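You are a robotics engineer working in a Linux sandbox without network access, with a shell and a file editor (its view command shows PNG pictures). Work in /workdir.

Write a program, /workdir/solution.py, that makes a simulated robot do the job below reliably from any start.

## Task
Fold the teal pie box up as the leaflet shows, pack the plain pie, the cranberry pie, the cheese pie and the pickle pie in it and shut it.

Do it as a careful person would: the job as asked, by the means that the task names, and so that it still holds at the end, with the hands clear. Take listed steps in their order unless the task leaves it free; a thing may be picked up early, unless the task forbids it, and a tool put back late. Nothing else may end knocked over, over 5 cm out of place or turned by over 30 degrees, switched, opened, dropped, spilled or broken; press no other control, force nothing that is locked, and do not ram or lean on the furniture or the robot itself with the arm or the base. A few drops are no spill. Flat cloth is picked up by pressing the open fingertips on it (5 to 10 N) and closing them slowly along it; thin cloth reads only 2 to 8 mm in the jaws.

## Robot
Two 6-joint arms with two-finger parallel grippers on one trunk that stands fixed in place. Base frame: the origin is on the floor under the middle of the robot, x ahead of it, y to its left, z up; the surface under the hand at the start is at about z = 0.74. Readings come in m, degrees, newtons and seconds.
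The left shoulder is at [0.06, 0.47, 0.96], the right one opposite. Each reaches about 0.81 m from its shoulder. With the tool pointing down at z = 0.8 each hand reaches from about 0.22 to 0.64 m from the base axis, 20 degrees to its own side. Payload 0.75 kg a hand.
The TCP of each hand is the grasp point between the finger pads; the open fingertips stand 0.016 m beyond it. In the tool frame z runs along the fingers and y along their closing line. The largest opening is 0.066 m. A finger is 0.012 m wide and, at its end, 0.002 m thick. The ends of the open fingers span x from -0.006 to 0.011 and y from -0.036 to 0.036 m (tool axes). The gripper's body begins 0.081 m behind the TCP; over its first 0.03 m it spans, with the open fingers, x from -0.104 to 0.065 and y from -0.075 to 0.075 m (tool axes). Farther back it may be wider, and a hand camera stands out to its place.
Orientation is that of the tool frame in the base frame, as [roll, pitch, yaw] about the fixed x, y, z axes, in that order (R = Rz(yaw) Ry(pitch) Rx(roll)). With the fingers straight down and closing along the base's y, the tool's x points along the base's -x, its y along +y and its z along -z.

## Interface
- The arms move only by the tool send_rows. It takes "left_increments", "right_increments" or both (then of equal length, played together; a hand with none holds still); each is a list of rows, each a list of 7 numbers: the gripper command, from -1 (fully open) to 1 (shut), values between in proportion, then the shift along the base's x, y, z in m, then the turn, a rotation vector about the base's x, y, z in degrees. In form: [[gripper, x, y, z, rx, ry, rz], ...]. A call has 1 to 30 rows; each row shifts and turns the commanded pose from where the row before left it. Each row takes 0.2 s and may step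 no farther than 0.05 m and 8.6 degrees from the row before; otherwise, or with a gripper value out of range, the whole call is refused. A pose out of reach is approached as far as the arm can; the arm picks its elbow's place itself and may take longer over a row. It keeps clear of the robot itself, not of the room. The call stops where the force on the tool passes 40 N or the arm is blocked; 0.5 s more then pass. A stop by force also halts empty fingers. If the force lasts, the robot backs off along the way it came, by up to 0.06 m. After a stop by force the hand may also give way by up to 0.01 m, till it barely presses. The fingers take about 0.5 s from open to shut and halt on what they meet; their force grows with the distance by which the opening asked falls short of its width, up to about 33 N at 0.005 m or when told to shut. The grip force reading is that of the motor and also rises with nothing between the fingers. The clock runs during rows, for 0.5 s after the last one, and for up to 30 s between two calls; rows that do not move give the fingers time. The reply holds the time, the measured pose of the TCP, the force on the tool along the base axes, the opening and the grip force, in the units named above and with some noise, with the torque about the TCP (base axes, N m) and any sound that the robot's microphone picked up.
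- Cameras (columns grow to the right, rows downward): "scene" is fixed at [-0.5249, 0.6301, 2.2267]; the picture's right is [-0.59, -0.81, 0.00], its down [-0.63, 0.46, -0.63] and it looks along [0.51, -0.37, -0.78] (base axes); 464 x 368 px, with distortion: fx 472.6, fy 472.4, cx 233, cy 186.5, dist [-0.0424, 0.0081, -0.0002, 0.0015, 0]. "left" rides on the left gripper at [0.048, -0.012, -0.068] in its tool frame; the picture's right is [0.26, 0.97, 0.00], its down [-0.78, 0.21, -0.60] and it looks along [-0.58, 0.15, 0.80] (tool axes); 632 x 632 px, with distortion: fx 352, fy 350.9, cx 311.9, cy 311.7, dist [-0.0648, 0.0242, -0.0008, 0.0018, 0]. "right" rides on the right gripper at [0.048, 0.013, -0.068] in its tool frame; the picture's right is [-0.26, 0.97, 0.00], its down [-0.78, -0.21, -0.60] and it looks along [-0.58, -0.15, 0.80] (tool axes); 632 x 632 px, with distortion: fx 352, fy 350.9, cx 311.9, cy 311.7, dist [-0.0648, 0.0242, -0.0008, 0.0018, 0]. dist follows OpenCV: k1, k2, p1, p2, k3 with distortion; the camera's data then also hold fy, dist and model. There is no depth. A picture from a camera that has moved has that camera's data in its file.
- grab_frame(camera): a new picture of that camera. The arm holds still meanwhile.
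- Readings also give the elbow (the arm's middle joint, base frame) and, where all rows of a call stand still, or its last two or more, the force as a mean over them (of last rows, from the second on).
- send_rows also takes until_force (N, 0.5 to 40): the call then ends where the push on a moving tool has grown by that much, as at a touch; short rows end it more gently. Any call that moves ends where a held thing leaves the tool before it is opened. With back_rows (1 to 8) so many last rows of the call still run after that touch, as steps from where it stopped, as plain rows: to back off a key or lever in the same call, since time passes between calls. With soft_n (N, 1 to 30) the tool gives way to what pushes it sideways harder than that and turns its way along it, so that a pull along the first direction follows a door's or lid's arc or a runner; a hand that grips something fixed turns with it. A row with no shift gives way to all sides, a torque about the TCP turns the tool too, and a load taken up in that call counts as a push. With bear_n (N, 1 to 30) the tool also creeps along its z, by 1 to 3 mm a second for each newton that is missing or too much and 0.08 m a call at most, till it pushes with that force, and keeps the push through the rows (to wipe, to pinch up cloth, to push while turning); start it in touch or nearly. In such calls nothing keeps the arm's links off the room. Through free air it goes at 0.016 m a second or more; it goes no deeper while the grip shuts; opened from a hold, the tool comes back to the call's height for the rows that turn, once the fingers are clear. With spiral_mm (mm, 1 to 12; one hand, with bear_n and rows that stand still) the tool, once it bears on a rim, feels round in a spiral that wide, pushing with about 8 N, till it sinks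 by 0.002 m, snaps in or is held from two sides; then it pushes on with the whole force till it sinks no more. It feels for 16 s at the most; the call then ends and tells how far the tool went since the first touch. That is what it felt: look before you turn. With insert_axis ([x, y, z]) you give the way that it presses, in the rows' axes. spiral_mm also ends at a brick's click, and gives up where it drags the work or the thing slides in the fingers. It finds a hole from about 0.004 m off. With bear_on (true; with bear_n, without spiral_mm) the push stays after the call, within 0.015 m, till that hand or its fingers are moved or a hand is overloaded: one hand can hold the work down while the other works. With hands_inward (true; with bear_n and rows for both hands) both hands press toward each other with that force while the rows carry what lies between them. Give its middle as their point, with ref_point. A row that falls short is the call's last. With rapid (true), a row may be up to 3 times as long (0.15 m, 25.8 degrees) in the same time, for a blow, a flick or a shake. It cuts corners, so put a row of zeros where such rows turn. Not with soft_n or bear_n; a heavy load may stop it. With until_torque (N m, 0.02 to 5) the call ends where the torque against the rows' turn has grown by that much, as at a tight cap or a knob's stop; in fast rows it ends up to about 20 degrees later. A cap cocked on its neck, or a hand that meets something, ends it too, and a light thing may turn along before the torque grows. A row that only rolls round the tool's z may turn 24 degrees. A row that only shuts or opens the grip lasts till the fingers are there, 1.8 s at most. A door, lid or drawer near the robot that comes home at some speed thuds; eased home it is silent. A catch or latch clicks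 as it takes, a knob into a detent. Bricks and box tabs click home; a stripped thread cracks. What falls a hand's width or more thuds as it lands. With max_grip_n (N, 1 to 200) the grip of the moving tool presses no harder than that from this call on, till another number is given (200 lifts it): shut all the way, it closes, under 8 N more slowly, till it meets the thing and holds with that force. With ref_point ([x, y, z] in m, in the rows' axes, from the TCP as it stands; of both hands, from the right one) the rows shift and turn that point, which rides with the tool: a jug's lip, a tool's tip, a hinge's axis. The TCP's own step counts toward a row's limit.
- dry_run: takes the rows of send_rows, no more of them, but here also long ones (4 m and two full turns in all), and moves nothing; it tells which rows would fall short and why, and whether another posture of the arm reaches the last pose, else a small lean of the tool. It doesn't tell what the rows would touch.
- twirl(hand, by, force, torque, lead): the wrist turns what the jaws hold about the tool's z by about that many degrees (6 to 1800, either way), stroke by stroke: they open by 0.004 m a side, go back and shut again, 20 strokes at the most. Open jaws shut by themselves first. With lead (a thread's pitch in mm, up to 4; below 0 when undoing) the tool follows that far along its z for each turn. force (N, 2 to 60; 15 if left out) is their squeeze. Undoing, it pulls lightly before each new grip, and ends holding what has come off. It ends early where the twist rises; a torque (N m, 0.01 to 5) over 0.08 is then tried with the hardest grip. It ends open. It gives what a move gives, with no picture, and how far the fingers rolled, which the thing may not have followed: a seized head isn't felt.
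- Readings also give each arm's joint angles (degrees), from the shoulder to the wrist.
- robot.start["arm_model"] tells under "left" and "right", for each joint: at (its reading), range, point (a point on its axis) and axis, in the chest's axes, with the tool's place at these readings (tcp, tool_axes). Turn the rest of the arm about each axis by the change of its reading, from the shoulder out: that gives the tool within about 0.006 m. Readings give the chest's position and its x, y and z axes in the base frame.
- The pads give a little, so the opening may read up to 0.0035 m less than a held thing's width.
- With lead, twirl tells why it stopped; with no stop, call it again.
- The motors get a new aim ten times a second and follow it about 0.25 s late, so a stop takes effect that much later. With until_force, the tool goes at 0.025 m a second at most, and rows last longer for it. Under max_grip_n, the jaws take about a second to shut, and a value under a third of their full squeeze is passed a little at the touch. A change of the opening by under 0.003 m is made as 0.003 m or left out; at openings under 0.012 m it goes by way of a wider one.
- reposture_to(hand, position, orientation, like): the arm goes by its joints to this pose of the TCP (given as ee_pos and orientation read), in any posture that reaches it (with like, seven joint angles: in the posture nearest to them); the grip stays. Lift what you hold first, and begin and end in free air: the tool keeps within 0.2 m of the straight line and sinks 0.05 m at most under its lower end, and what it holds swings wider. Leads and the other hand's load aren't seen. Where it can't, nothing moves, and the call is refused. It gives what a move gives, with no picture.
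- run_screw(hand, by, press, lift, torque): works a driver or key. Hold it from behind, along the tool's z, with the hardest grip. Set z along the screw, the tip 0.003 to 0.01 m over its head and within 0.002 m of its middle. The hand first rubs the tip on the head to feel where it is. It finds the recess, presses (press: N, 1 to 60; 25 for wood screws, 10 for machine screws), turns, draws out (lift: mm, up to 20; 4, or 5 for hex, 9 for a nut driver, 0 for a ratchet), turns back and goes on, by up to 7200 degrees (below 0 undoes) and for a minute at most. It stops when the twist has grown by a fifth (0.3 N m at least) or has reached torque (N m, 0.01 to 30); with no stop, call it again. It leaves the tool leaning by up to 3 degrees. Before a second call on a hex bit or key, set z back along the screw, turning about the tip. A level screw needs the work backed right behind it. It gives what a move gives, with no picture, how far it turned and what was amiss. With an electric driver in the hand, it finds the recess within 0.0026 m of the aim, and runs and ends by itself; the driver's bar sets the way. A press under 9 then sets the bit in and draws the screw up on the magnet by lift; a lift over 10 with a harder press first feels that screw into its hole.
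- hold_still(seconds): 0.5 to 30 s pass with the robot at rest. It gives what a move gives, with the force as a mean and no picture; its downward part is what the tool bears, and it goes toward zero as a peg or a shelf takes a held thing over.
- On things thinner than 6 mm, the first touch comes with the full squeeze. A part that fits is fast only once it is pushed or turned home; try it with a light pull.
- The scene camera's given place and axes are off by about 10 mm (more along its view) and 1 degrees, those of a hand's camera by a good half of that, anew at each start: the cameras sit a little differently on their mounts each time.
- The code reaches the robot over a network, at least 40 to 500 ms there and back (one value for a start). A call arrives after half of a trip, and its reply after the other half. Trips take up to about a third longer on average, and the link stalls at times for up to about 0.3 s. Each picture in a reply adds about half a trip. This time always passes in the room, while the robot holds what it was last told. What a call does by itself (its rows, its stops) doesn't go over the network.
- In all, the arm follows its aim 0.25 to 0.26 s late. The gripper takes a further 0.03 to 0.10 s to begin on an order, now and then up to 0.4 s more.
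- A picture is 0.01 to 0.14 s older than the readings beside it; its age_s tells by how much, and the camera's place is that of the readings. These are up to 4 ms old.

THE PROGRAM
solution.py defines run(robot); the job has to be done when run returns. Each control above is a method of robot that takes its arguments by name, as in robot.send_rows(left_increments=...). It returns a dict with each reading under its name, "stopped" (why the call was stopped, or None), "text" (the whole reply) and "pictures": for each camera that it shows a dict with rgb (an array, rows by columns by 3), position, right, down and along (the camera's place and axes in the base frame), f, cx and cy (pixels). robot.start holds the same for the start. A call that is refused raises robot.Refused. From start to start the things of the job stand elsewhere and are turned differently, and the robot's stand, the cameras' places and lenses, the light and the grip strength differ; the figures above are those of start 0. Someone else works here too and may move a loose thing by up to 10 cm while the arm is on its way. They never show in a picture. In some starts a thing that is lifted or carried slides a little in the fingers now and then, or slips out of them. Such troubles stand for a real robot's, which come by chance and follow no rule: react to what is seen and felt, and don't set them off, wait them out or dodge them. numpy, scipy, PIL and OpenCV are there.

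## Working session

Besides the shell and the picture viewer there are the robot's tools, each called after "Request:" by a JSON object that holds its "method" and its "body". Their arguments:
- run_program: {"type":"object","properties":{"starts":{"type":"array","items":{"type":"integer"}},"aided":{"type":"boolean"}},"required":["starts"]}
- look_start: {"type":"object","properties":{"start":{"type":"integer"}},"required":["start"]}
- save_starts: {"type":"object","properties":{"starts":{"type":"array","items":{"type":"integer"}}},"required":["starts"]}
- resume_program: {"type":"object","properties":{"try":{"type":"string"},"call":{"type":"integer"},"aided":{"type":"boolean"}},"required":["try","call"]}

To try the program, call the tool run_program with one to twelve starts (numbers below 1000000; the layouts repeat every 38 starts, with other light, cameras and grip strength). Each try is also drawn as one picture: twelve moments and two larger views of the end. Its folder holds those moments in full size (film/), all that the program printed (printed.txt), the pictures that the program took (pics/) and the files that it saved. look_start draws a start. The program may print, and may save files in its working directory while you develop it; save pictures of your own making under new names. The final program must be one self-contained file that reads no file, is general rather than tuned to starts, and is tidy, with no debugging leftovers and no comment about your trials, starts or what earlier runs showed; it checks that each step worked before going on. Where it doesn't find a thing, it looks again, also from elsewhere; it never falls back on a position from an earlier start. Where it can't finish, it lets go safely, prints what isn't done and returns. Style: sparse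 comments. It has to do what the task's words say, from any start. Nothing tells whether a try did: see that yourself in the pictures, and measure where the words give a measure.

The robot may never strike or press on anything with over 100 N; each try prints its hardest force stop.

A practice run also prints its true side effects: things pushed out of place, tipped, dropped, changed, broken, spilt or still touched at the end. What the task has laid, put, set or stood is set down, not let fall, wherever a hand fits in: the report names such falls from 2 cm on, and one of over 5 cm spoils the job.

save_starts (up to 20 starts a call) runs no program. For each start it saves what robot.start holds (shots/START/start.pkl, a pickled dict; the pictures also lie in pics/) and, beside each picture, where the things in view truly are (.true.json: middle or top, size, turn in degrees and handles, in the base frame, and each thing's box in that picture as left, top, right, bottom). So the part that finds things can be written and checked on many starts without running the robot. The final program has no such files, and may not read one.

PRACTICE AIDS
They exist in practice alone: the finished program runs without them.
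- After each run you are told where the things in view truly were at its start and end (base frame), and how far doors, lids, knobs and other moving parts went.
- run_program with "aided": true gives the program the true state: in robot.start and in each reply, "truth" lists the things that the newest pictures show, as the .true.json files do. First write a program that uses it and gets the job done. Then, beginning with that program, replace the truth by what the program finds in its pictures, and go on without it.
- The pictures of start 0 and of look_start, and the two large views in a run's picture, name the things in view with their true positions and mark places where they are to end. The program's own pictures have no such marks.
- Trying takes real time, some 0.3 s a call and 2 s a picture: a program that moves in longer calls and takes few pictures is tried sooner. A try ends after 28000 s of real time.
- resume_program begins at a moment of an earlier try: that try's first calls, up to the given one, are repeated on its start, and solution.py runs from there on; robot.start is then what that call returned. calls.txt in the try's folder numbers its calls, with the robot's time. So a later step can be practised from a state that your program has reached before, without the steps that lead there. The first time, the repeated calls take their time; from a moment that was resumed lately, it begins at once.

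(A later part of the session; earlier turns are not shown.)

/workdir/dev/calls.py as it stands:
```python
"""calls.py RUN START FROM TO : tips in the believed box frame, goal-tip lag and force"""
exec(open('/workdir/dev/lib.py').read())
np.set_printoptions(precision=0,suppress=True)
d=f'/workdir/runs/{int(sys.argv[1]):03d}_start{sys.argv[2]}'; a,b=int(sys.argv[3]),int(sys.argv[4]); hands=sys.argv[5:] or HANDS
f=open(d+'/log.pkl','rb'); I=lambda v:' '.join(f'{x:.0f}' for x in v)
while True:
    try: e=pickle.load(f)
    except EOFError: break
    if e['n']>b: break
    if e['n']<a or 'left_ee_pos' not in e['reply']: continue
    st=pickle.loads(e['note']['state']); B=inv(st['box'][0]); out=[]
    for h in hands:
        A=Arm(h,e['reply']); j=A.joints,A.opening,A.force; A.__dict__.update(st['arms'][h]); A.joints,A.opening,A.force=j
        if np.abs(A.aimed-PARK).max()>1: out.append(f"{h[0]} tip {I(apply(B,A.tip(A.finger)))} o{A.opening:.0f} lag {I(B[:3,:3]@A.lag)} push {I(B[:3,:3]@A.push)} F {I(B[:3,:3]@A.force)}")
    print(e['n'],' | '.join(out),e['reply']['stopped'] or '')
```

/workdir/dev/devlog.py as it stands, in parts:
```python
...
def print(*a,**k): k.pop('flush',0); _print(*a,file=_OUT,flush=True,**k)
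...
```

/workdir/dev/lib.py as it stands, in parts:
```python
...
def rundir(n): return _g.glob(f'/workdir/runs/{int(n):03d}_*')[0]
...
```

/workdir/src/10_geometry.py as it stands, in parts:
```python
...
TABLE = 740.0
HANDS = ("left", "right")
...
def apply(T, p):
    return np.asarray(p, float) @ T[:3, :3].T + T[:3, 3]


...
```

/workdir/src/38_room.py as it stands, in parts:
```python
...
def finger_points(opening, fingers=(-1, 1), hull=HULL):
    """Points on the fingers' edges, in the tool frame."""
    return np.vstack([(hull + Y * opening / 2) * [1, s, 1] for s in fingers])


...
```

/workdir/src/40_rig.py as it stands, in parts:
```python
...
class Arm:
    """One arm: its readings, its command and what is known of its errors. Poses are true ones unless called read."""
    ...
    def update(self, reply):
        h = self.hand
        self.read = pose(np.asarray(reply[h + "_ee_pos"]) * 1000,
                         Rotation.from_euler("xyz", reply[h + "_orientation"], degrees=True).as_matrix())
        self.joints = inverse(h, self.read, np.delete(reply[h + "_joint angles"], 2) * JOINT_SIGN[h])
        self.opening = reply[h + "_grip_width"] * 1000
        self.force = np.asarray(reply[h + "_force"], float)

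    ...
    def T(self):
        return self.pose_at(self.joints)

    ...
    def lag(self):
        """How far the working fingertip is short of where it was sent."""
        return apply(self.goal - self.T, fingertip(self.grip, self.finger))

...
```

```bash
cd /workdir && cat > /tmp/t3.py <<'E'
exec(open('/workdir/dev/lib.py').read())
import glob
np.set_printoptions(precision=1,suppress=True)
for d in sorted(glob.glob('/workdir/runs/057*'))+[rundir(r) for r in (34,43,44,45,48,52)]:
    if not os.path.exists(d+'/log.pkl'): continue
    f=open(d+'/log.pkl','rb'); cur={}
    def flush(h):
        c=cur.pop(h,None)
        if c and c['push']>2: print(os.path.basename(d),h[0],c['n'],'x_z %.2f y_z %.3f'%c['R'],'maxpush %.0f maxlag %.0f'%(c['push'],c['lag']),'Fz',np.round(np.mean(c['F'])),'tipz %.1f'%c['z'])
    while True:
        try: e=pickle.load(f)
        except EOFError: break
        if 'left_ee_pos' not in e['reply'] or not e['note'] or 'state' not in e['note']: continue
        st=pickle.loads(e['note']['state'])
        for h in HANDS:
            A=Arm(h,e['reply']); j=A.joints,A.opening,A.force; A.__dict__.update(st['arms'][h]); A.joints,A.opening,A.force=j
            if A.push[2]<-11 and A.grip>60:
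                c=cur.setdefault(h,dict(n=e['n'],R=(A.T[2,0],A.T[2,1]),push=0,lag=0,F=[],z=apply(A.T,finger_points(66))[:,2].min()-TABLE))
                c['push']=max(c['push'],np.linalg.norm(A.push[:2])); c['lag']=max(c['lag'],np.linalg.norm(A.lag[:2])); c['F'].append(A.force[2])
            else: flush(h)
    for h in HANDS: flush(h)
E
python3 /tmp/t3.py; python3 dev/calls.py 57 20 58 80 | cut -c1-170
```

```text
057_start11 r 57 x_z 0.40 y_z 0.006 maxpush 8 maxlag 2 Fz 19.0 tipz 3.4
057_start12 l 56 x_z -0.21 y_z 0.000 maxpush 4 maxlag 6 Fz 17.0 tipz 4.7
057_start12 r 70 x_z -0.74 y_z -0.002 maxpush 7 maxlag 56 Fz 22.0 tipz 3.9
057_start2 l 45 x_z -0.41 y_z -0.000 maxpush 4 maxlag 7 Fz 15.0 tipz 4.3
057_start2 r 56 x_z -0.74 y_z -0.006 maxpush 7 maxlag 53 Fz 20.0 tipz 4.4
057_start20 l 55 x_z -0.20 y_z 0.003 maxpush 4 maxlag 6 Fz 15.0 tipz 4.3
057_start20 l 70 x_z 0.41 y_z 0.003 maxpush 7 maxlag 29 Fz 11.0 tipz 4.8
057_start27 l 49 x_z 0.41 y_z 0.002 maxpush 7 maxlag 36 Fz 7.0 tipz 4.2
057_start33 l 53 x_z -0.59 y_z -0.004 maxpush 8 maxlag 2 Fz 23.0 tipz 4.9
044_start27 r 441 x_z -0.41 y_z 0.000 maxpush 2 maxlag 1 Fz 21.0 tipz 3.3
045_start27 r 441 x_z -0.41 y_z -0.001 maxpush 5 maxlag 1 Fz 20.0 tipz 3.3
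048_start27 r 467 x_z 0.40 y_z -0.002 maxpush 2 maxlag 9 Fz 19.0 tipz 3.4
58 l tip -51 -6 5 o65 lag -3 -5 -2 push -4 -0 -12 F -1 11 19 
59 l tip 4 -3 49 o66 lag 0 0 2 push 0 0 0 F -1 -1 -4 
60 l tip 108 20 172 o66 lag -1 0 2 push 0 0 0 F -5 6 -0 
61 l tip 106 20 173 o66 lag 1 -0 0 push 0 0 0 F -2 3 -2 
63 l tip 22 -19 59 o66 lag 2 -1 3 push 0 0 0 F 2 -2 1 
64 l tip -22 -111 49 o66 lag 1 -1 1 push 0 0 0 F -0 0 2 
65 l tip -23 -112 50 o66 lag 2 -0 -0 push 0 0 0 F 1 -1 -1 | r tip 124 -110 50 o44 lag -0 -3 -3 push 0 0 0 F -6 -6 1 
66 l tip -23 -112 50 o66 lag 2 -0 -0 push 0 0 0 F -1 -1 -1 | r tip 121 -105 42 o44 lag -1 -3 -2 push 0 0 0 F -5 -6 2 
67 l tip -23 -112 50 o66 lag 2 0 -0 push 0 0 0 F 0 0 -1 | r tip 118 -110 38 o44 lag 2 2 1 push 0 0 0 F 8 7 -3 
68 l tip -22 -112 50 o66 lag 2 0 -1 push 0 0 0 F 0 -1 -1 | r tip 121 -108 39 o44 lag -1 -0 0 push 0 0 0 F -6 -5 1 
70 l tip -22 -113 7 o66 lag 1 1 -2 push 0 0 -20 F -0 -0 11 | r tip 116 -109 40 o44 lag -0 0 -0 push 0 0 0 F 1 0 -1 
72 l tip -19 -112 7 o66 lag 1 1 -2 push 0 0 -20 F -1 0 10 | r tip 138 -108 4 o43 lag -1 0 -2 push 0 0 -3 F -1 -1 9 
73 l tip -19 -112 7 o66 lag 1 1 -2 push 1 -0 -20 F -2 0 13 | r tip 134 -109 4 o44 lag -3 2 -2 push -1 0 -2 F 9 7 -0 
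74 l tip 5 -95 7 o66 lag -23 -16 -2 push 7 -0 -20 F -1 4 0 | r tip 95 -88 4 o44 lag 35 -19 -2 push -12 0 -2 F 1 3 -0 stopped in row 3 (left hand): the force on the tool p
75 l tip 3 -96 7 o66 lag 2 1 0 push 0 0 -20 F 6 -6 23 | r tip 110 -101 47 o44 lag 0 0 3 push 0 0 0 F 1 1 -3 
76 l tip 0 -98 49 o66 lag 3 2 3 push 0 0 0 F 0 -0 -4 | r tip 109 -102 43 o44 lag 1 2 7 push 0 0 0 F 5 5 -2 
77 l tip 1 -99 50 o66 lag 3 3 2 push 0 0 0 F 2 -4 -1 
78 l tip 1 -99 50 o66 lag 3 3 2 push 0 0 0 F 2 -3 -0 
79 l tip 1 -98 50 o66 lag 3 2 2 push 0 0 0 F 2 -2 -0 
80 l tip 1 -98 50 o66 lag 3 2 2 push 0 0 0 F 2 -3 -1 
```

```bash
cd /workdir; ls; wc -l src/*.py
```

```text
dev
pics
runs
shots
solution.py
src
start0
view
   156 src/10_geometry.py
   119 src/20_carton.py
   195 src/30_vision.py
   104 src/35_find.py
   134 src/36_things.py
   102 src/38_room.py
   242 src/40_rig.py
   214 src/50_survey.py
    62 src/55_watch.py
   285 src/60_stroke.py
   254 src/70_fold.py
   102 src/75_lid.py
    88 src/77_pies.py
   104 src/80_close.py
   176 src/90_job.py
  2337 total
```

```bash
cd /workdir; cat src/00*.py src/10_geometry.py src/20_carton.py
```

```text
"""Folds the teal pie box, packs the four pies and shuts the lid.

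Lengths are in mm and angles in degrees unless a name says otherwise. Poses are 4x4 matrices.
The box frame has its origin on the table under the middle of the floor panel and y towards the lid.
"""
import copy
import re
from collections import namedtuple
from itertools import islice

import cv2
import numpy as np
from scipy.ndimage import map_coordinates
from scipy.optimize import linear_sum_assignment
from scipy.spatial.transform import Rotation

TABLE = 740.0
HANDS = ("left", "right")
X, Y, Z = np.eye(3)


class Trouble(Exception):
    """A step did not work and could not be mended."""


class Astray(Trouble):
    """A move was cut short, or things are not as expected: the step has to be begun anew."""


def vec(*a):
    return np.array(a, float)


def unit(v):
    v = np.asarray(v, float)
    return v / (np.linalg.norm(v, axis=-1, keepdims=True) + 1e-12)


def sin(a):
    return np.sin(np.radians(a))


def cos(a):
    return np.cos(np.radians(a))


def atan(y, x):
    return np.degrees(np.arctan2(y, x))


def lattice(*axes):
    return np.stack(np.meshgrid(*axes, indexing="ij"), -1).reshape(-1, len(axes))


def wrap(a):
    return (a + 180.0) % 360.0 - 180.0


def rot(v):
    return cv2.Rodrigues(np.radians(np.asarray(v, float)))[0]


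def rotvec(R):
    return Rotation.from_matrix(R[:3, :3]).as_rotvec(degrees=True)


def pose(p=(0, 0, 0), R=np.eye(3)):
    T = np.eye(4)
    T[:3, :3], T[:3, 3] = R, p
    return T


def inv(T):
    return pose(-T[:3, :3].T @ T[:3, 3], T[:3, :3].T)


def apply(T, p):
    return np.asarray(p, float) @ T[:3, :3].T + T[:3, 3]


def about(point, v):
    R = rot(v)
    return pose(point - R @ point, R)


def nudge(d):
    return pose(d[:3], rot(d[3:]))


def blend(A, B, t):
    return pose(A[:3, 3] * (1 - t) + B[:3, 3] * t, rot(rotvec(B[:3, :3] @ A[:3, :3].T) * t) @ A[:3, :3])


def aim(along, x_hint):
    """The tool orientation whose fingers point along a direction, with its x as near as can be to x_hint."""
    z = unit(along)
    y = unit(np.cross(z, x_hint))
    return np.stack([np.cross(y, z), y, z], 1)


def slant(heading, tilt):
    return vec(sin(tilt) * cos(heading), sin(tilt) * sin(heading), -cos(tilt))


# ---------------------------------------------------------------- arm kinematics

SHOULDER = {"left": vec(60, 470, 960), "right": vec(60, -470, 960)}
JOINT_SIGN = {"left": vec(-1, 1, 1, -1, 1, -1), "right": np.ones(6)}
JOINT_LOW, JOINT_HIGH = vec(-175, -104, 2, -175, -105, -175), vec(175, 70, 178, 175, 126, 175)
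JOINT_AXES = (Z, Y, Y, Z, Y, Z)
LINKS = (vec(0, 0, 0), vec(0, 0, 0), vec(59.55, 0, 300), vec(0, 0, 200), vec(0, 0, 100), vec(0, 0, 104.7))
FLANGE_TO_TCP = 95.0
UPPER_ARM, FOREARM, WRIST_TO_TCP = float(np.hypot(59.55, 300)), 300.0, 199.7


def chain(hand, q):
    """The frames of the six joints and of the TCP."""
    T, frames = pose(SHOULDER[hand]), []
    for link, axis, angle in zip(LINKS, JOINT_AXES, q):
        T = T @ pose(link, rot(axis * angle))
        frames.append(T)
    return frames + [T @ pose(Z * FLANGE_TO_TCP)]


def forward(hand, q):
    return chain(hand, q)[-1]


def jacobian(hand, q):
    """TCP shift (mm) and turn (rad) for each joint's turn (rad)."""
    frames = chain(hand, q)
    axes = np.array([T[:3, :3] @ a for T, a in zip(frames, JOINT_AXES)])
    arms = frames[-1][:3, 3] - np.array([T[:3, 3] for T in frames[:6]])
    return np.vstack([np.cross(axes, arms).T, axes.T])


def inverse(hand, T, near=None):
    """Joint angles for a TCP pose, limits not applied; with near, the wrist posture closest to it."""
    w = T[:3, 3] - WRIST_TO_TCP * T[:3, 2] - SHOULDER[hand]
    d = min(np.linalg.norm(w), UPPER_ARM + FOREARM - 1e-6)
    bend = np.degrees(np.arccos(np.clip((d * d - UPPER_ARM ** 2 - FOREARM ** 2) / (2 * UPPER_ARM * FOREARM), -1, 1)))
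    offset = atan(59.55, 300)
    q1 = atan(w[1], w[0])
    q2 = atan(np.hypot(w[0], w[1]), w[2]) - atan(FOREARM * sin(bend), UPPER_ARM + FOREARM * cos(bend)) - offset
    q3 = bend + offset
    W = (rot(Z * q1) @ rot(Y * (q2 + q3))).T @ T[:3, :3]
    q = vec(q1, q2, q3, atan(W[1, 2], W[0, 2]), atan(np.hypot(W[0, 2], W[1, 2]), W[2, 2]), atan(W[2, 1], -W[2, 0]))
    if near is None:
        return q
    options = [near + wrap(o - near) for o in (q, q * [1, 1, 1, 1, -1, 1] + [0, 0, 0, 180, 0, 180])]
    return min(options, key=lambda o: np.abs(o - near).sum())


def joint_margin(q):
    """Degrees left before a joint limit or the stretched elbow."""
    return min((q - JOINT_LOW).min(), (JOINT_HIGH - q).min(), q[2] - 24.0)
# ---------------------------------------------------------------- the carton

CARD = 2.7


def _mirrored(half):
    return half + [(-x, y) for x, y in reversed(half)]


# name: parent, a point on the crease, the axis that folds it up, outline in the flat blank
PANELS = {
    "floor": (None, (0, 0), Z, _mirrored([(86.5, -91.5), (86.5, 91.5)])),
    "front": ("floor", (0, -91.6), -X, _mirrored([(88.3, -136.7), (88.3, -100), (86.5, -91.5)])),
    "ridge": ("front", (0, -136.7), -X, _mirrored([(84.1, -143.5), (84.4, -136.7)])),
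    "inner": ("ridge", (0, -143.5), -X, _mirrored([(81.6, -185.3), (84.1, -143.5)])),
    "back": ("floor", (0, 91.5), X, _mirrored([(86.5, 91.5), (86.5, 136.4)])),
    "lid": ("back", (0, 136.4), X, _mirrored([(82.1, 136.4), (82.1, 309.6)])),
    "flap": ("lid", (0, 309.6), X, _mirrored([(77, 309.6), (65, 346.2)])),
}
SIGN = {1: "+", -1: "-"}
for _s, _n in SIGN.items():
    for _name, _parent, _pivot, _axis, _outline in (
        ("side", "floor", (86.5, 0), -_s * Y, [(86.5, -88.3), (131.85, -88.3), (131.85, 88.3), (86.5, 88.3)]),
        ("fear", "side" + _n, (110, -88.3), -X, [(90.5, -145.6), (120, -145.6), (130.1, -126), (130.1, -88.3), (90.5, -88.3)]),
        ("bear", "side" + _n, (110, 88.3), X, [(90.2, 88.3), (129.8, 88.3), (129.8, 121.5), (120, 141.8), (90.2, 141.8)]),
        ("wing", "lid", (82.1, 223), -_s * Y,
         [(82.1, 143.5), (89, 145.3), (96, 149.6), (105, 159), (118.7, 183), (118.7, 290), (82.1, 303)]),
        ("tab", "inner", (48, -185.3), Z, [(31.5, -188.3), (64, -188.3), (65.5, -185.3), (30, -185.3)]),
    ):
        PANELS[_name + _n] = (_parent, (_s * _pivot[0], _pivot[1]), _axis, [(_s * x, y) for x, y in _outline][::_s])
NAMES = list(PANELS)
CREASES = [n for n in NAMES if n != "floor" and not n.startswith("tab")]
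OUTLINES = [np.array(PANELS[n][3], float) for n in NAMES]


def _moves(crease, name):
    return name is not None and (name == crease or _moves(crease, PANELS[name][0]))


MOVED_BY = np.array([[_moves(c, n) for c in CREASES] for n in NAMES])


def _edge_samples(step=3.5):
    points, normals, owner = [], [], []
    for i, outline in enumerate(OUTLINES):
        for a, b in zip(outline, np.roll(outline, -1, 0)):
            length = np.linalg.norm(b - a)
            for t in np.linspace(2, length - 2, max(int(length / step), 1)) if length > 6 else ():
                points.append([*(a + (b - a) * t / length), 0])
                normals.append(vec(b[1] - a[1], a[0] - b[0], 0) / length)
                owner.append(i)
    return np.array(points), np.array(normals), np.array(owner)


EDGE_POINTS, EDGE_NORMALS, EDGE_OWNER = _edge_samples()
EDGE_LINES = [np.c_[n := unit((np.roll(o, -1, 0) - o)[:, ::-1] * [1, -1]), -(n * o).sum(1)] for o in OUTLINES]
EDGE_CUT = ~np.any([((EDGE_POINTS + EDGE_NORMALS)[:, :2] @ k[:, :2].T + k[:, 2] < 0).all(1) for k in EDGE_LINES], 0)


class Carton:
    """Where the box lies and how far each crease is folded."""

    def __init__(self, x, y, yaw, angles=None):
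        self.T = pose((x, y, TABLE), rot(Z * yaw))
        self.angles = dict.fromkeys(CREASES, 0.0) | (angles or {})
        self.shape = None

    def bent(self, angles=None):
        twin = Carton(0, 0, 0, self.angles | (angles or {}))
        twin.T = self.T.copy()
        return twin

    def moved(self, T):
        twin = self.bent()
        twin.T = T
        return twin

    @property
    def yaw(self):
        return atan(self.T[1, 0], self.T[0, 0])

    def at(self, *p):
        return apply(self.T, vec(*p))

    def way(self, *v):
        return self.T[:3, :3] @ vec(*v)

    def frames(self):
        """For each panel, the map from the flat blank's mid-plane to the room."""
        if self.shape is None:
            self.shape = {}
            for name, (parent, pivot, axis, _) in PANELS.items():
                self.shape[name] = pose(Z * CARD / 2) if parent is None else \
                    self.shape[parent] @ about(vec(*pivot, 0), axis * self.angles.get(name, 0.0))
        return {name: self.T @ T for name, T in self.shape.items()}

    def lying(self):
        """The panels that lie on the table."""
        return [name for (name, T), outline in zip(self.frames().items(), OUTLINES)
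                if (outline @ T[2, :2] + T[2, 3]).max() < TABLE + 9]

    def outline(self):
        """Points along the edges of all panels."""
        F = np.array(list(self.frames().values()))[EDGE_OWNER[::3]]
        return np.einsum("nij,nj->ni", F[:, :3, :3], EDGE_POINTS[::3]) + F[:, :3, 3]

    def point(self, name, x, y, z=0.0):
        return apply(self.frames()[name], vec(x, y, z))


def first_hit(frames, origin, rays):
    """How far along each ray the nearest panel lies; inf for none."""
    best = np.full(len(rays), np.inf)
    for T, lines in zip(frames, EDGE_LINES):
        o, d = (origin - T[:3, 3]) @ T[:3, :3], T[:3, :3].T @ rays.T
        t = (vec(CARD / 2, -CARD / 2)[:, None] - o[2]) / np.where(np.abs(d[2]) < 1e-9, 1e-9, d[2])
        inside = ((lines[:, :2] @ d[:2])[:, None] * t + (lines[:, :2] @ o[:2] + lines[:, 2])[:, None, None] < 0).all(0)
        best = np.minimum(best, np.where(inside & (t > 0), t, np.inf).min(0))
    return bestcat: 'src/00*.py': No such file or directory
```

```bash
cd /workdir; cat src/30_vision.py src/35_find.py
```

```text
# ---------------------------------------------------------------- pictures

class View:
    """An undistorted picture with the camera's pose."""

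    def __init__(self, picture):
        rgb = np.ascontiguousarray(picture["rgb"][..., :3])
        self.f, self.c = vec(picture["f"], picture.get("fy", picture["f"])), vec(picture["cx"], picture["cy"])
        K = np.array([[self.f[0], 0, self.c[0]], [0, self.f[1], self.c[1]], [0, 0, 1]])
        self.rgb = cv2.undistort(rgb, K, np.asarray(picture.get("dist", np.zeros(5)), float))
        axes = np.stack([picture["right"], picture["down"], picture["along"]], 1)
        self.T = pose(np.asarray(picture["position"]) * 1000, Rotation.from_matrix(axes).as_matrix())
        smooth = cv2.GaussianBlur(self.rgb.astype(np.float32), (0, 0), 0.7)
        grey = smooth.mean(-1)
        plain = (grey > np.percentile(grey, 70)) & (np.ptp(smooth, axis=-1) < 0.25 * grey) & (grey < 250)
        if plain.sum() > 3000:
            white = np.median(smooth[plain], 0)
            smooth *= white.mean() / white
        self.colour = smooth
        self.grey = smooth.mean(-1)
        self.chroma = (smooth[..., 1] + smooth[..., 2]) / 2 - smooth[..., 0]
        self.teal = self.chroma / (self.grey + 12)
        self.hidden = np.zeros(self.grey.shape, np.uint8)
        bare = (self.teal < 0.15) & (self.grey > 0.45 * np.percentile(self.grey, 90))
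        self.card = ((self.teal > 0.28) & (self.grey > 35)).astype(np.float32) - bare

    def hide(self, points, margin):
        """Marks what a convex thing covers."""
        points = points[(points - self.T[:3, 3]) @ self.T[:3, 2] > 8]
        if len(points) > 2:
            hull = cv2.convexHull(np.clip(self.project(points), -9000, 9000).astype(np.int32))
            cv2.fillPoly(self.hidden, [hull], 1)
            cv2.polylines(self.hidden, [hull], True, 1, 2 * margin)

    def project(self, P, T=None):
        p = apply(inv(self.T if T is None else T), P)
        return p[..., :2] / np.maximum(p[..., 2:], 1e-3) * self.f + self.c

    def rays(self, u, T=None):
        u = np.asarray(u, float)
        d = np.concatenate([(u - self.c) / self.f, np.ones_like(u[..., :1])], -1)
        return unit(d @ (self.T if T is None else T)[:3, :3].T)

    def on_plane(self, u, z):
        d = self.rays(u)
        return self.T[:3, 3] + d * ((z - self.T[2, 3]) / d[..., 2:])

    def inside(self, u, margin=3):
        return ((u > margin) & (u < vec(*self.grey.shape[::-1]) - 1 - margin)).all(-1)


def sample(image, u):
    return map_coordinates(image, [u[..., 1], u[..., 0]], order=1, mode="nearest")


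def visible_edges(view, T, frames, wanted=True):
    """The points at which a camera at T sees teal end: place, pixel, outward normal, panel and whether the teal stops there."""
    F = frames[EDGE_OWNER]
    P = np.einsum("nij,nj->ni", F[:, :3, :3], EDGE_POINTS) + F[:, :3, 3]
    out, up = np.einsum("nij,nj->ni", F[:, :3, :3], EDGE_NORMALS), F[:, :3, 2]
    u = view.project(P, T)
    keep = view.inside(u, 8) & ((P - T[:3, 3]) @ T[:3, 2] > 25) & wanted
    keep[keep] = sample(view.hidden, u[keep]) == 0
    P, out, up, owner, cut = (np.concatenate([a[keep], a[keep]]) for a in (P, out, up, EDGE_OWNER, EDGE_CUT))
    up[:len(up) // 2] *= -1
    P = P + up * CARD / 2
    u, sight = view.project(P, T), unit(T[:3, 3] - P)
    n = unit(view.project(P + np.cross(up, out), T) - u)[:, ::-1] * [1, -1]
    width = ((view.project(P - up * CARD, T) - u) * n).sum(1)
    front = (sight * up).sum(1) > 0.05
    rim = cut & ((sight * out).sum(1) > 0) & (np.abs(width) > np.where(front, 1.8, 3.0))
    n *= np.sign(np.where(rim, width, ((view.project(P + out, T) - u) * n).sum(1)))[:, None]
    P, u, n, owner, rim = (a[front | rim] for a in (P, u, n, owner, rim))
    depth = np.linalg.norm(P - T[:3, 3], axis=1)
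    near, far, own, within = first_hit(frames, T[:3, 3], view.rays(np.vstack([u + n * k for k in (2.5, 7, -1, -3.5)]), T)).reshape(4, -1)
    clear = (near > depth + 8) & (np.isinf(near) == np.isinf(far)) & (far > depth + 8)
    keep = (own > depth - 5) & np.isfinite(own + within) & (clear | rim & (near > depth - 3))
    return P[keep], u[keep], n[keep], owner[keep], (np.isinf(near) | rim)[keep]


def find_edges(view, u, n, free, reach):
    """How many pixels along its normal each edge really lies, and how far that is to be trusted."""
    k = np.arange(-reach - 3, reach + 3.01, 0.5)
    S = u[:, None] + n[:, None] * k[None, :, None]
    chroma, teal, grey = sample(view.chroma, S), sample(view.teal, S), sample(view.grey, S)
    seen = view.inside(S, 4) & (sample(view.hidden, S) == 0)
    card_within = teal[:, 1:-11] > 0.25
    drop = (chroma[:, 4:-8] - chroma[:, 8:-4]) / (chroma[:, 1:-11].clip(0) + 12)
    outer = drop.clip(0, 0.7) * (card_within & (np.minimum(teal[:, 9:-3], teal[:, 12:]) < 0.55 * teal[:, 1:-11]))
    step = np.abs(grey[:, 7:-5] - grey[:, 5:-7]) / (grey[:, 6:-6] + 20)
    inner = 4 * step * (card_within & (teal[:, 11:-1] > 0.25))
    profile = np.where(free[:, None], chroma[:, 4:-8] - chroma[:, 8:-4], step)
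    peak = (profile >= np.roll(profile, 1, 1)) & (profile >= np.roll(profile, -1, 1))
    score = np.where(free[:, None], outer, inner) * peak * seen[:, :-12] * seen[:, 12:] / (1 + (k[6:-6] / (reach + 2)) ** 2)
    i, j = np.arange(len(u)), score.argmax(1)
    found = (score[i, j] > 0.12) & (j > 0) & (j < score.shape[1] - 1)
    j = np.clip(j, 1, score.shape[1] - 2)
    a, b, c = (profile[i, j + d] for d in (-1, 0, 1))
    offset = k[6:-6][j] + 0.5 * np.clip(0.5 * (a - c) / np.minimum(a - 2 * b + c, -1e-6), -1, 1)
    return offset, found * np.where(free, 1.0, 0.2)


def fit_carton(views, carton, camera_sd=(3.0, 1.0), place_sd=(5.0, 3.0), angle_sd=None, reaches=(24, 16, 10, 6, 4, 3, 3)):
    """Fits the carton, and each camera's pose, to the edges in the pictures. Returns the carton, the poses and details."""
    angle_sd = angle_sd or {}
    sd = np.r_[place_sd[0], place_sd[0], place_sd[1], [angle_sd.get(c, 0.05) for c in CREASES],
               np.tile(np.repeat(camera_sd, 3), len(views))]
    m = 3 + len(CREASES)
    x = np.zeros(len(sd))

    def state():
        c = carton.bent({name: carton.angles[name] + d for name, d in zip(CREASES, x[3:m])})
        c.T = pose(c.T[:3, 3] + [x[0], x[1], 0], rot(Z * x[2]) @ c.T[:3, :3])
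        return c, [pose(v.T[:3, 3] + d[:3], rot(d[3:]) @ v.T[:3, :3]) for v, d in zip(views, x[m:].reshape(-1, 6))]

    for reach in reaches:
        now, cameras = state()
        by_name = now.frames()
        frames = np.array(list(by_name.values()))
        axes = np.array([by_name[c][:3, :3] @ PANELS[c][2] for c in CREASES])
        pivots = np.array([apply(by_name[c], vec(*PANELS[c][1], 0)) for c in CREASES])
        rows = []
        for i, (view, T) in enumerate(zip(views, cameras)):
            P, u, n, owner, free = visible_edges(view, T, frames)
            offset, weight = find_edges(view, u, n, free, reach)
            p = apply(inv(T), P)
            g = n * view.f / p[:, 2:]
            g = np.c_[g, -(g * p[:, :2]).sum(1) / p[:, 2]] @ T[:3, :3].T
            J = np.zeros((len(P), len(x)))
            J[:, :2], J[:, 2] = g[:, :2], np.radians(np.cross(P - now.T[:3, 3], g)[:, 2])
            J[:, 3:m] = np.radians((np.cross(axes, P[:, None] - pivots) * g[:, None]).sum(-1)) * MOVED_BY[owner]
            J[:, m + 6 * i:m + 6 * i + 6] = -np.c_[g, np.radians(np.cross(P - T[:3, 3], g))]
            rows.append((J, offset, weight, owner, free))
        J, offset, weight, owner, free = (np.concatenate(a) for a in zip(*rows))
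        dx, scale = np.zeros(len(x)), 0.25 * reach + 0.3
        for width in (3 * scale, 1.5 * scale, scale, scale):
            w = weight / (1 + ((offset - J @ dx) / width) ** 2) ** 2 / (2.5 * scale) ** 2
            H = J.T @ (J * w[:, None]) + np.diag(sd ** -2.0)
            dx = np.linalg.solve(H, J.T @ (w * offset) - x / sd ** 2)
        x += dx
    good = (weight > 0) & (np.abs(offset - J @ dx) < 1.5)
    cov = np.linalg.inv(H)
    now, cameras = state()
    return now, cameras, {
        "hits": int(good.sum()), "found": int((weight > 0).sum()), "sought": len(weight), "cov": cov,
        "share": good[free].sum() / max(free.sum(), 1), "free": int(free.sum()),
        "crease_hits": dict(zip(CREASES, MOVED_BY[owner[good]].sum(0))),
        "angle_sd": dict(zip(CREASES, np.sqrt(np.diag(cov))[3:m])),
    }


def cover_score(view, T, frames):
    """The teal less the bare table that the panels would cover in a picture, in hundreds of pixels."""
    mask = np.zeros(view.card[::4, ::4].shape, np.uint8)
    for F, outline in zip(frames, OUTLINES):
        P = outline @ F[:3, :2].T + F[:3, 3]
        if ((P - T[:3, 3]) @ T[:3, 2]).min() > 10:
            cv2.fillPoly(mask, [np.round(view.project(P, T) * 4).astype(np.int32)], 1, shift=4)
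    return view.card[::4, ::4][mask > view.hidden[::4, ::4]].sum() * 0.16


def likeness(views, cameras, carton, crease):
    """How well the panels that a crease carries match the pictures."""
    frames, score = np.array(list(carton.frames().values())), 0.0
    for view, T in zip(views, cameras):
        _, u, n, _, free = visible_edges(view, T, frames, MOVED_BY[EDGE_OWNER, CREASES.index(crease)])
        offset, weight = find_edges(view, u, n, free, 5)
        score += (weight * (1 - (offset / 7) ** 2)).sum() - 0.35 * free.sum() + 0.5 * cover_score(view, T, frames)
    return score


def measure(views, carton, doubts):
    """Fits the carton after seeking the angle of each doubtful crease within its range. Returns the carton and details."""
    slack = {name: 4.0 if abs(angle) > 1 or name in doubts else 0.3 for name, angle in carton.angles.items()}
    fitted, cameras, _ = fit_carton(views, carton, (1.5, 0.4), (8.0, 4.0), slack | dict.fromkeys(doubts, 12.0), WIDE_SEARCH)
    fitted = fitted.bent({name: carton.angles[name] for name in doubts})
    for _ in range(min(len(doubts), 2)):
        for crease, (low, high) in doubts.items():
            now, children = fitted.angles, [c for c in doubts if PANELS[c][0] == crease and PANELS[c][2] @ PANELS[crease][2] > 0.9]
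            shapes = [fitted.bent({crease: a}) for a in np.arange(low, high + 1, 3.0)]
            shapes += [fitted.bent({crease: now[crease] + d, c: now[c] - d}) for c in children for d in np.arange(-30, 31, 4.0)
                       if low <= now[crease] + d <= high and doubts[c][0] <= now[c] - d <= doubts[c][1]]
            fitted = max(shapes, key=lambda shape: likeness(views, cameras, shape, crease))
    fitted, _, info = fit_carton(views, fitted, (1.5, 0.4), (4.0, 2.0), slack, (10, 8, 6, 4, 3, 3))
    return fitted, info


def search_carton(views, carton):
    """The place within some 12 cm at which the carton's shape covers the most teal."""
    for step, turn, count in ((24.0, 12.0, 5), (7.0, 3.0, 2)):
        ks = np.arange(-count, count + 1)
        frames = np.array(list(carton.frames().values()))
        moves = [pose((x, y, 0)) @ about(carton.T[:3, 3], Z * yaw) for x, y, yaw in lattice(ks * step, ks * step, np.arange(-3, 4) * turn)]
        carton = carton.moved(max(moves, key=lambda M: sum(cover_score(v, v.T, M @ frames) for v in views)) @ carton.T)
    return carton
# ---------------------------------------------------------------- finding the fingers and the blank

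TIP_X, TIP_Z, TIP_WIDTH, TIP_THICK, MAX_OPEN = 3.1, 16.0, 9.6, 2.6, 66.0
NOMINAL_MOUNT = {"left": pose((47.3, -12.7, -67.6), rot((-31.15, -23.98, 72.44))),
                 "right": pose((47.3, 12.6, -67.2), rot((-25.66, -33.37, 100.8)))}
MOUNT_SD = vec(4.0, 4.0, 5.5, 0.4, 0.4, 0.4)


def _finger_lines():
    a, b = TIP_X - TIP_WIDTH / 2, TIP_X + TIP_WIDTH / 2
    lines = ((vec(b, 35.35, TIP_Z), vec(0.206, 0.425, -1), np.arange(2, 36, 2.0)),
             (vec(a, 32.73, TIP_Z), vec(-0.362, 0.101, -1), np.arange(2, 50, 2.0)),
             (vec(a, 32.73, TIP_Z), X, np.arange(1.5, 8.6, 0.5)))
    both = [((p + d * k) * [1, s, 1], d * [1, s, 1]) for s in (-1, 1) for p, d, ks in lines for k in ks]
    return np.array([p for p, _ in both]), np.array([d for _, d in both])


FINGER_POINTS, FINGER_WAYS = _finger_lines()


def mounted(hand, d):
    return pose(NOMINAL_MOUNT[hand][:3, 3] + d[:3], rot(d[3:]) @ NOMINAL_MOUNT[hand][:3, :3])


def fit_mount(hand, views):
    """The camera's offset on its hand from the outline of the open fingers, with its information matrix."""
    P = FINGER_POINTS
    core = np.c_[P[:, 0] * 0 + TIP_X, np.sign(P[:, 1]) * (34 + (18 - P[:, 2]) * 0.25), P[:, 2] - 2]
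    darkest = np.max([v.grey for v in views], 0)
    view = views[0]

    def outline(d):
        T = mounted(hand, d)
        u = view.project(P, T)
        n = unit(view.project(P + 0.1 * FINGER_WAYS, T) - u)[:, ::-1] * [1, -1]
        return u, n * np.sign(((u - view.project(core, T)) * n).sum(1))[:, None]

    shade, n = np.log(cv2.GaussianBlur(darkest, (0, 0), 2.5) + 10), outline(np.zeros(6))[1]
    steps = np.arange(-16, 16.1, 1.0)
    shifts = np.stack(np.meshgrid(steps, steps, steps[::2]), -1).reshape(-1, 3)
    u = view.project(P[::3] - shifts[:, None], NOMINAL_MOUNT[hand])
    contrast = np.minimum(sample(shade, u + 3 * n[::3]) - sample(shade, u - 3 * n[::3]), 0.8).mean(1)
    d = np.r_[shifts[contrast.argmax()], 0, 0, 0]
    for reach in (8, 5, 3, 3):
        u, n = outline(d)
        k = np.arange(-reach - 4, reach + 4.01, 0.5)
        g = sample(darkest, u[:, None] + n[:, None] * k[None, :, None])
        rise = (g[:, 9:-7] - g[:, 7:-9]) * (g[:, :-16] < 0.6 * g[:, 16:])
        peak = rise * (rise > 0.6 * rise.max(1, keepdims=True))
        offset = (peak * k[8:-8]).sum(1) / (peak.sum(1) + 1e-6)
        found = (rise.max(1) > 8) & view.inside(u, 10)
        J = np.stack([((outline(d + 0.01 * e)[0] - u) * n).sum(1) / 0.01 for e in np.eye(6)], 1)
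        step, scale = np.zeros(6), 0.15 * reach
        for _ in range(4):
            w = found / (1 + ((offset - J @ step) / scale) ** 2) / (3 * scale) ** 2
            H = J.T @ (J * w[:, None]) + np.diag(MOUNT_SD ** -2.0)
            step = np.linalg.solve(H, J.T @ (w * offset) - d / MOUNT_SD ** 2)
        d = d + step
    if (found & (np.abs(offset - J @ step) < 0.7)).mean() < 0.6:
        return np.zeros(6), np.diag(MOUNT_SD ** -2.0)
    return d, np.linalg.inv(np.linalg.inv(H) + np.diag(vec(0.2, 0.2, 0.4, 0.05, 0.05, 0.05) ** 2))


CELL = 5.0
GRID = np.stack(np.meshgrid(np.arange(-50, 850, CELL), np.arange(-500, 750, CELL), [TABLE + CARD], indexing="ij"), -1)[:, :, 0]


def table_map(view):
    """The table seen from above: 1 where it is teal, -1 where it is bare, 0 where the picture does not tell."""
    u = view.project(GRID)
    seen = view.inside(u) & ((GRID - view.T[:3, 3]) @ view.T[:3, 2] > 30)
    return seen * sample(view.card, u)


def blank_guesses(evidence, yaws, count):
    """The best places of the flat blank in a table map, as (score, x, y, yaw)."""
    half, found = 76, []
    for yaw in yaws:
        shape = np.zeros((2 * half + 1,) * 2, np.uint8)
        for outline in OUTLINES:
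            corners = (outline - [0, 80]) @ rot(Z * yaw)[:2, :2].T / CELL + half
            cv2.fillPoly(shape, [np.round(corners[:, ::-1] * 8).astype(np.int32)], 1, shift=3)
        kernel = 2.0 * shape - cv2.dilate(shape, np.ones((9, 9), np.uint8))
        score = cv2.filter2D(evidence, -1, kernel.astype(np.float32), borderType=cv2.BORDER_CONSTANT)
        i = np.unravel_index(score.argmax(), score.shape)
        found.append((score[i], *(GRID[i] - rot(Z * yaw) @ vec(0, 80, 0))[:2], yaw))
    best = []
    for guess in sorted(found, reverse=True):
        if all(abs(wrap(guess[3] - other[3])) > 20 for other in best):
            best.append(guess)
    return best[:count]


WIDE_SEARCH = (44, 34, 24, 16, 10, 6, 4, 3, 3)


def sight_blank(view, yaws, count=1):
    """The camera's pose relative to the flat blank, with the details of the fit; None if the blank is not made out."""
    fits = []
    for _, x, y, yaw in blank_guesses(table_map(view), yaws, count):
        carton, (T,), info = fit_carton([view], Carton(x, y, yaw), (15.0, 4.0), (0.01, 0.01), reaches=WIDE_SEARCH)
        fits.append((info["hits"], inv(carton.T) @ T, carton, info))
    hits, relative, carton, info = max(fits, key=lambda f: f[0])
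    return (relative, carton, info) if hits > 70 and hits > 0.8 * info["found"] else None
```

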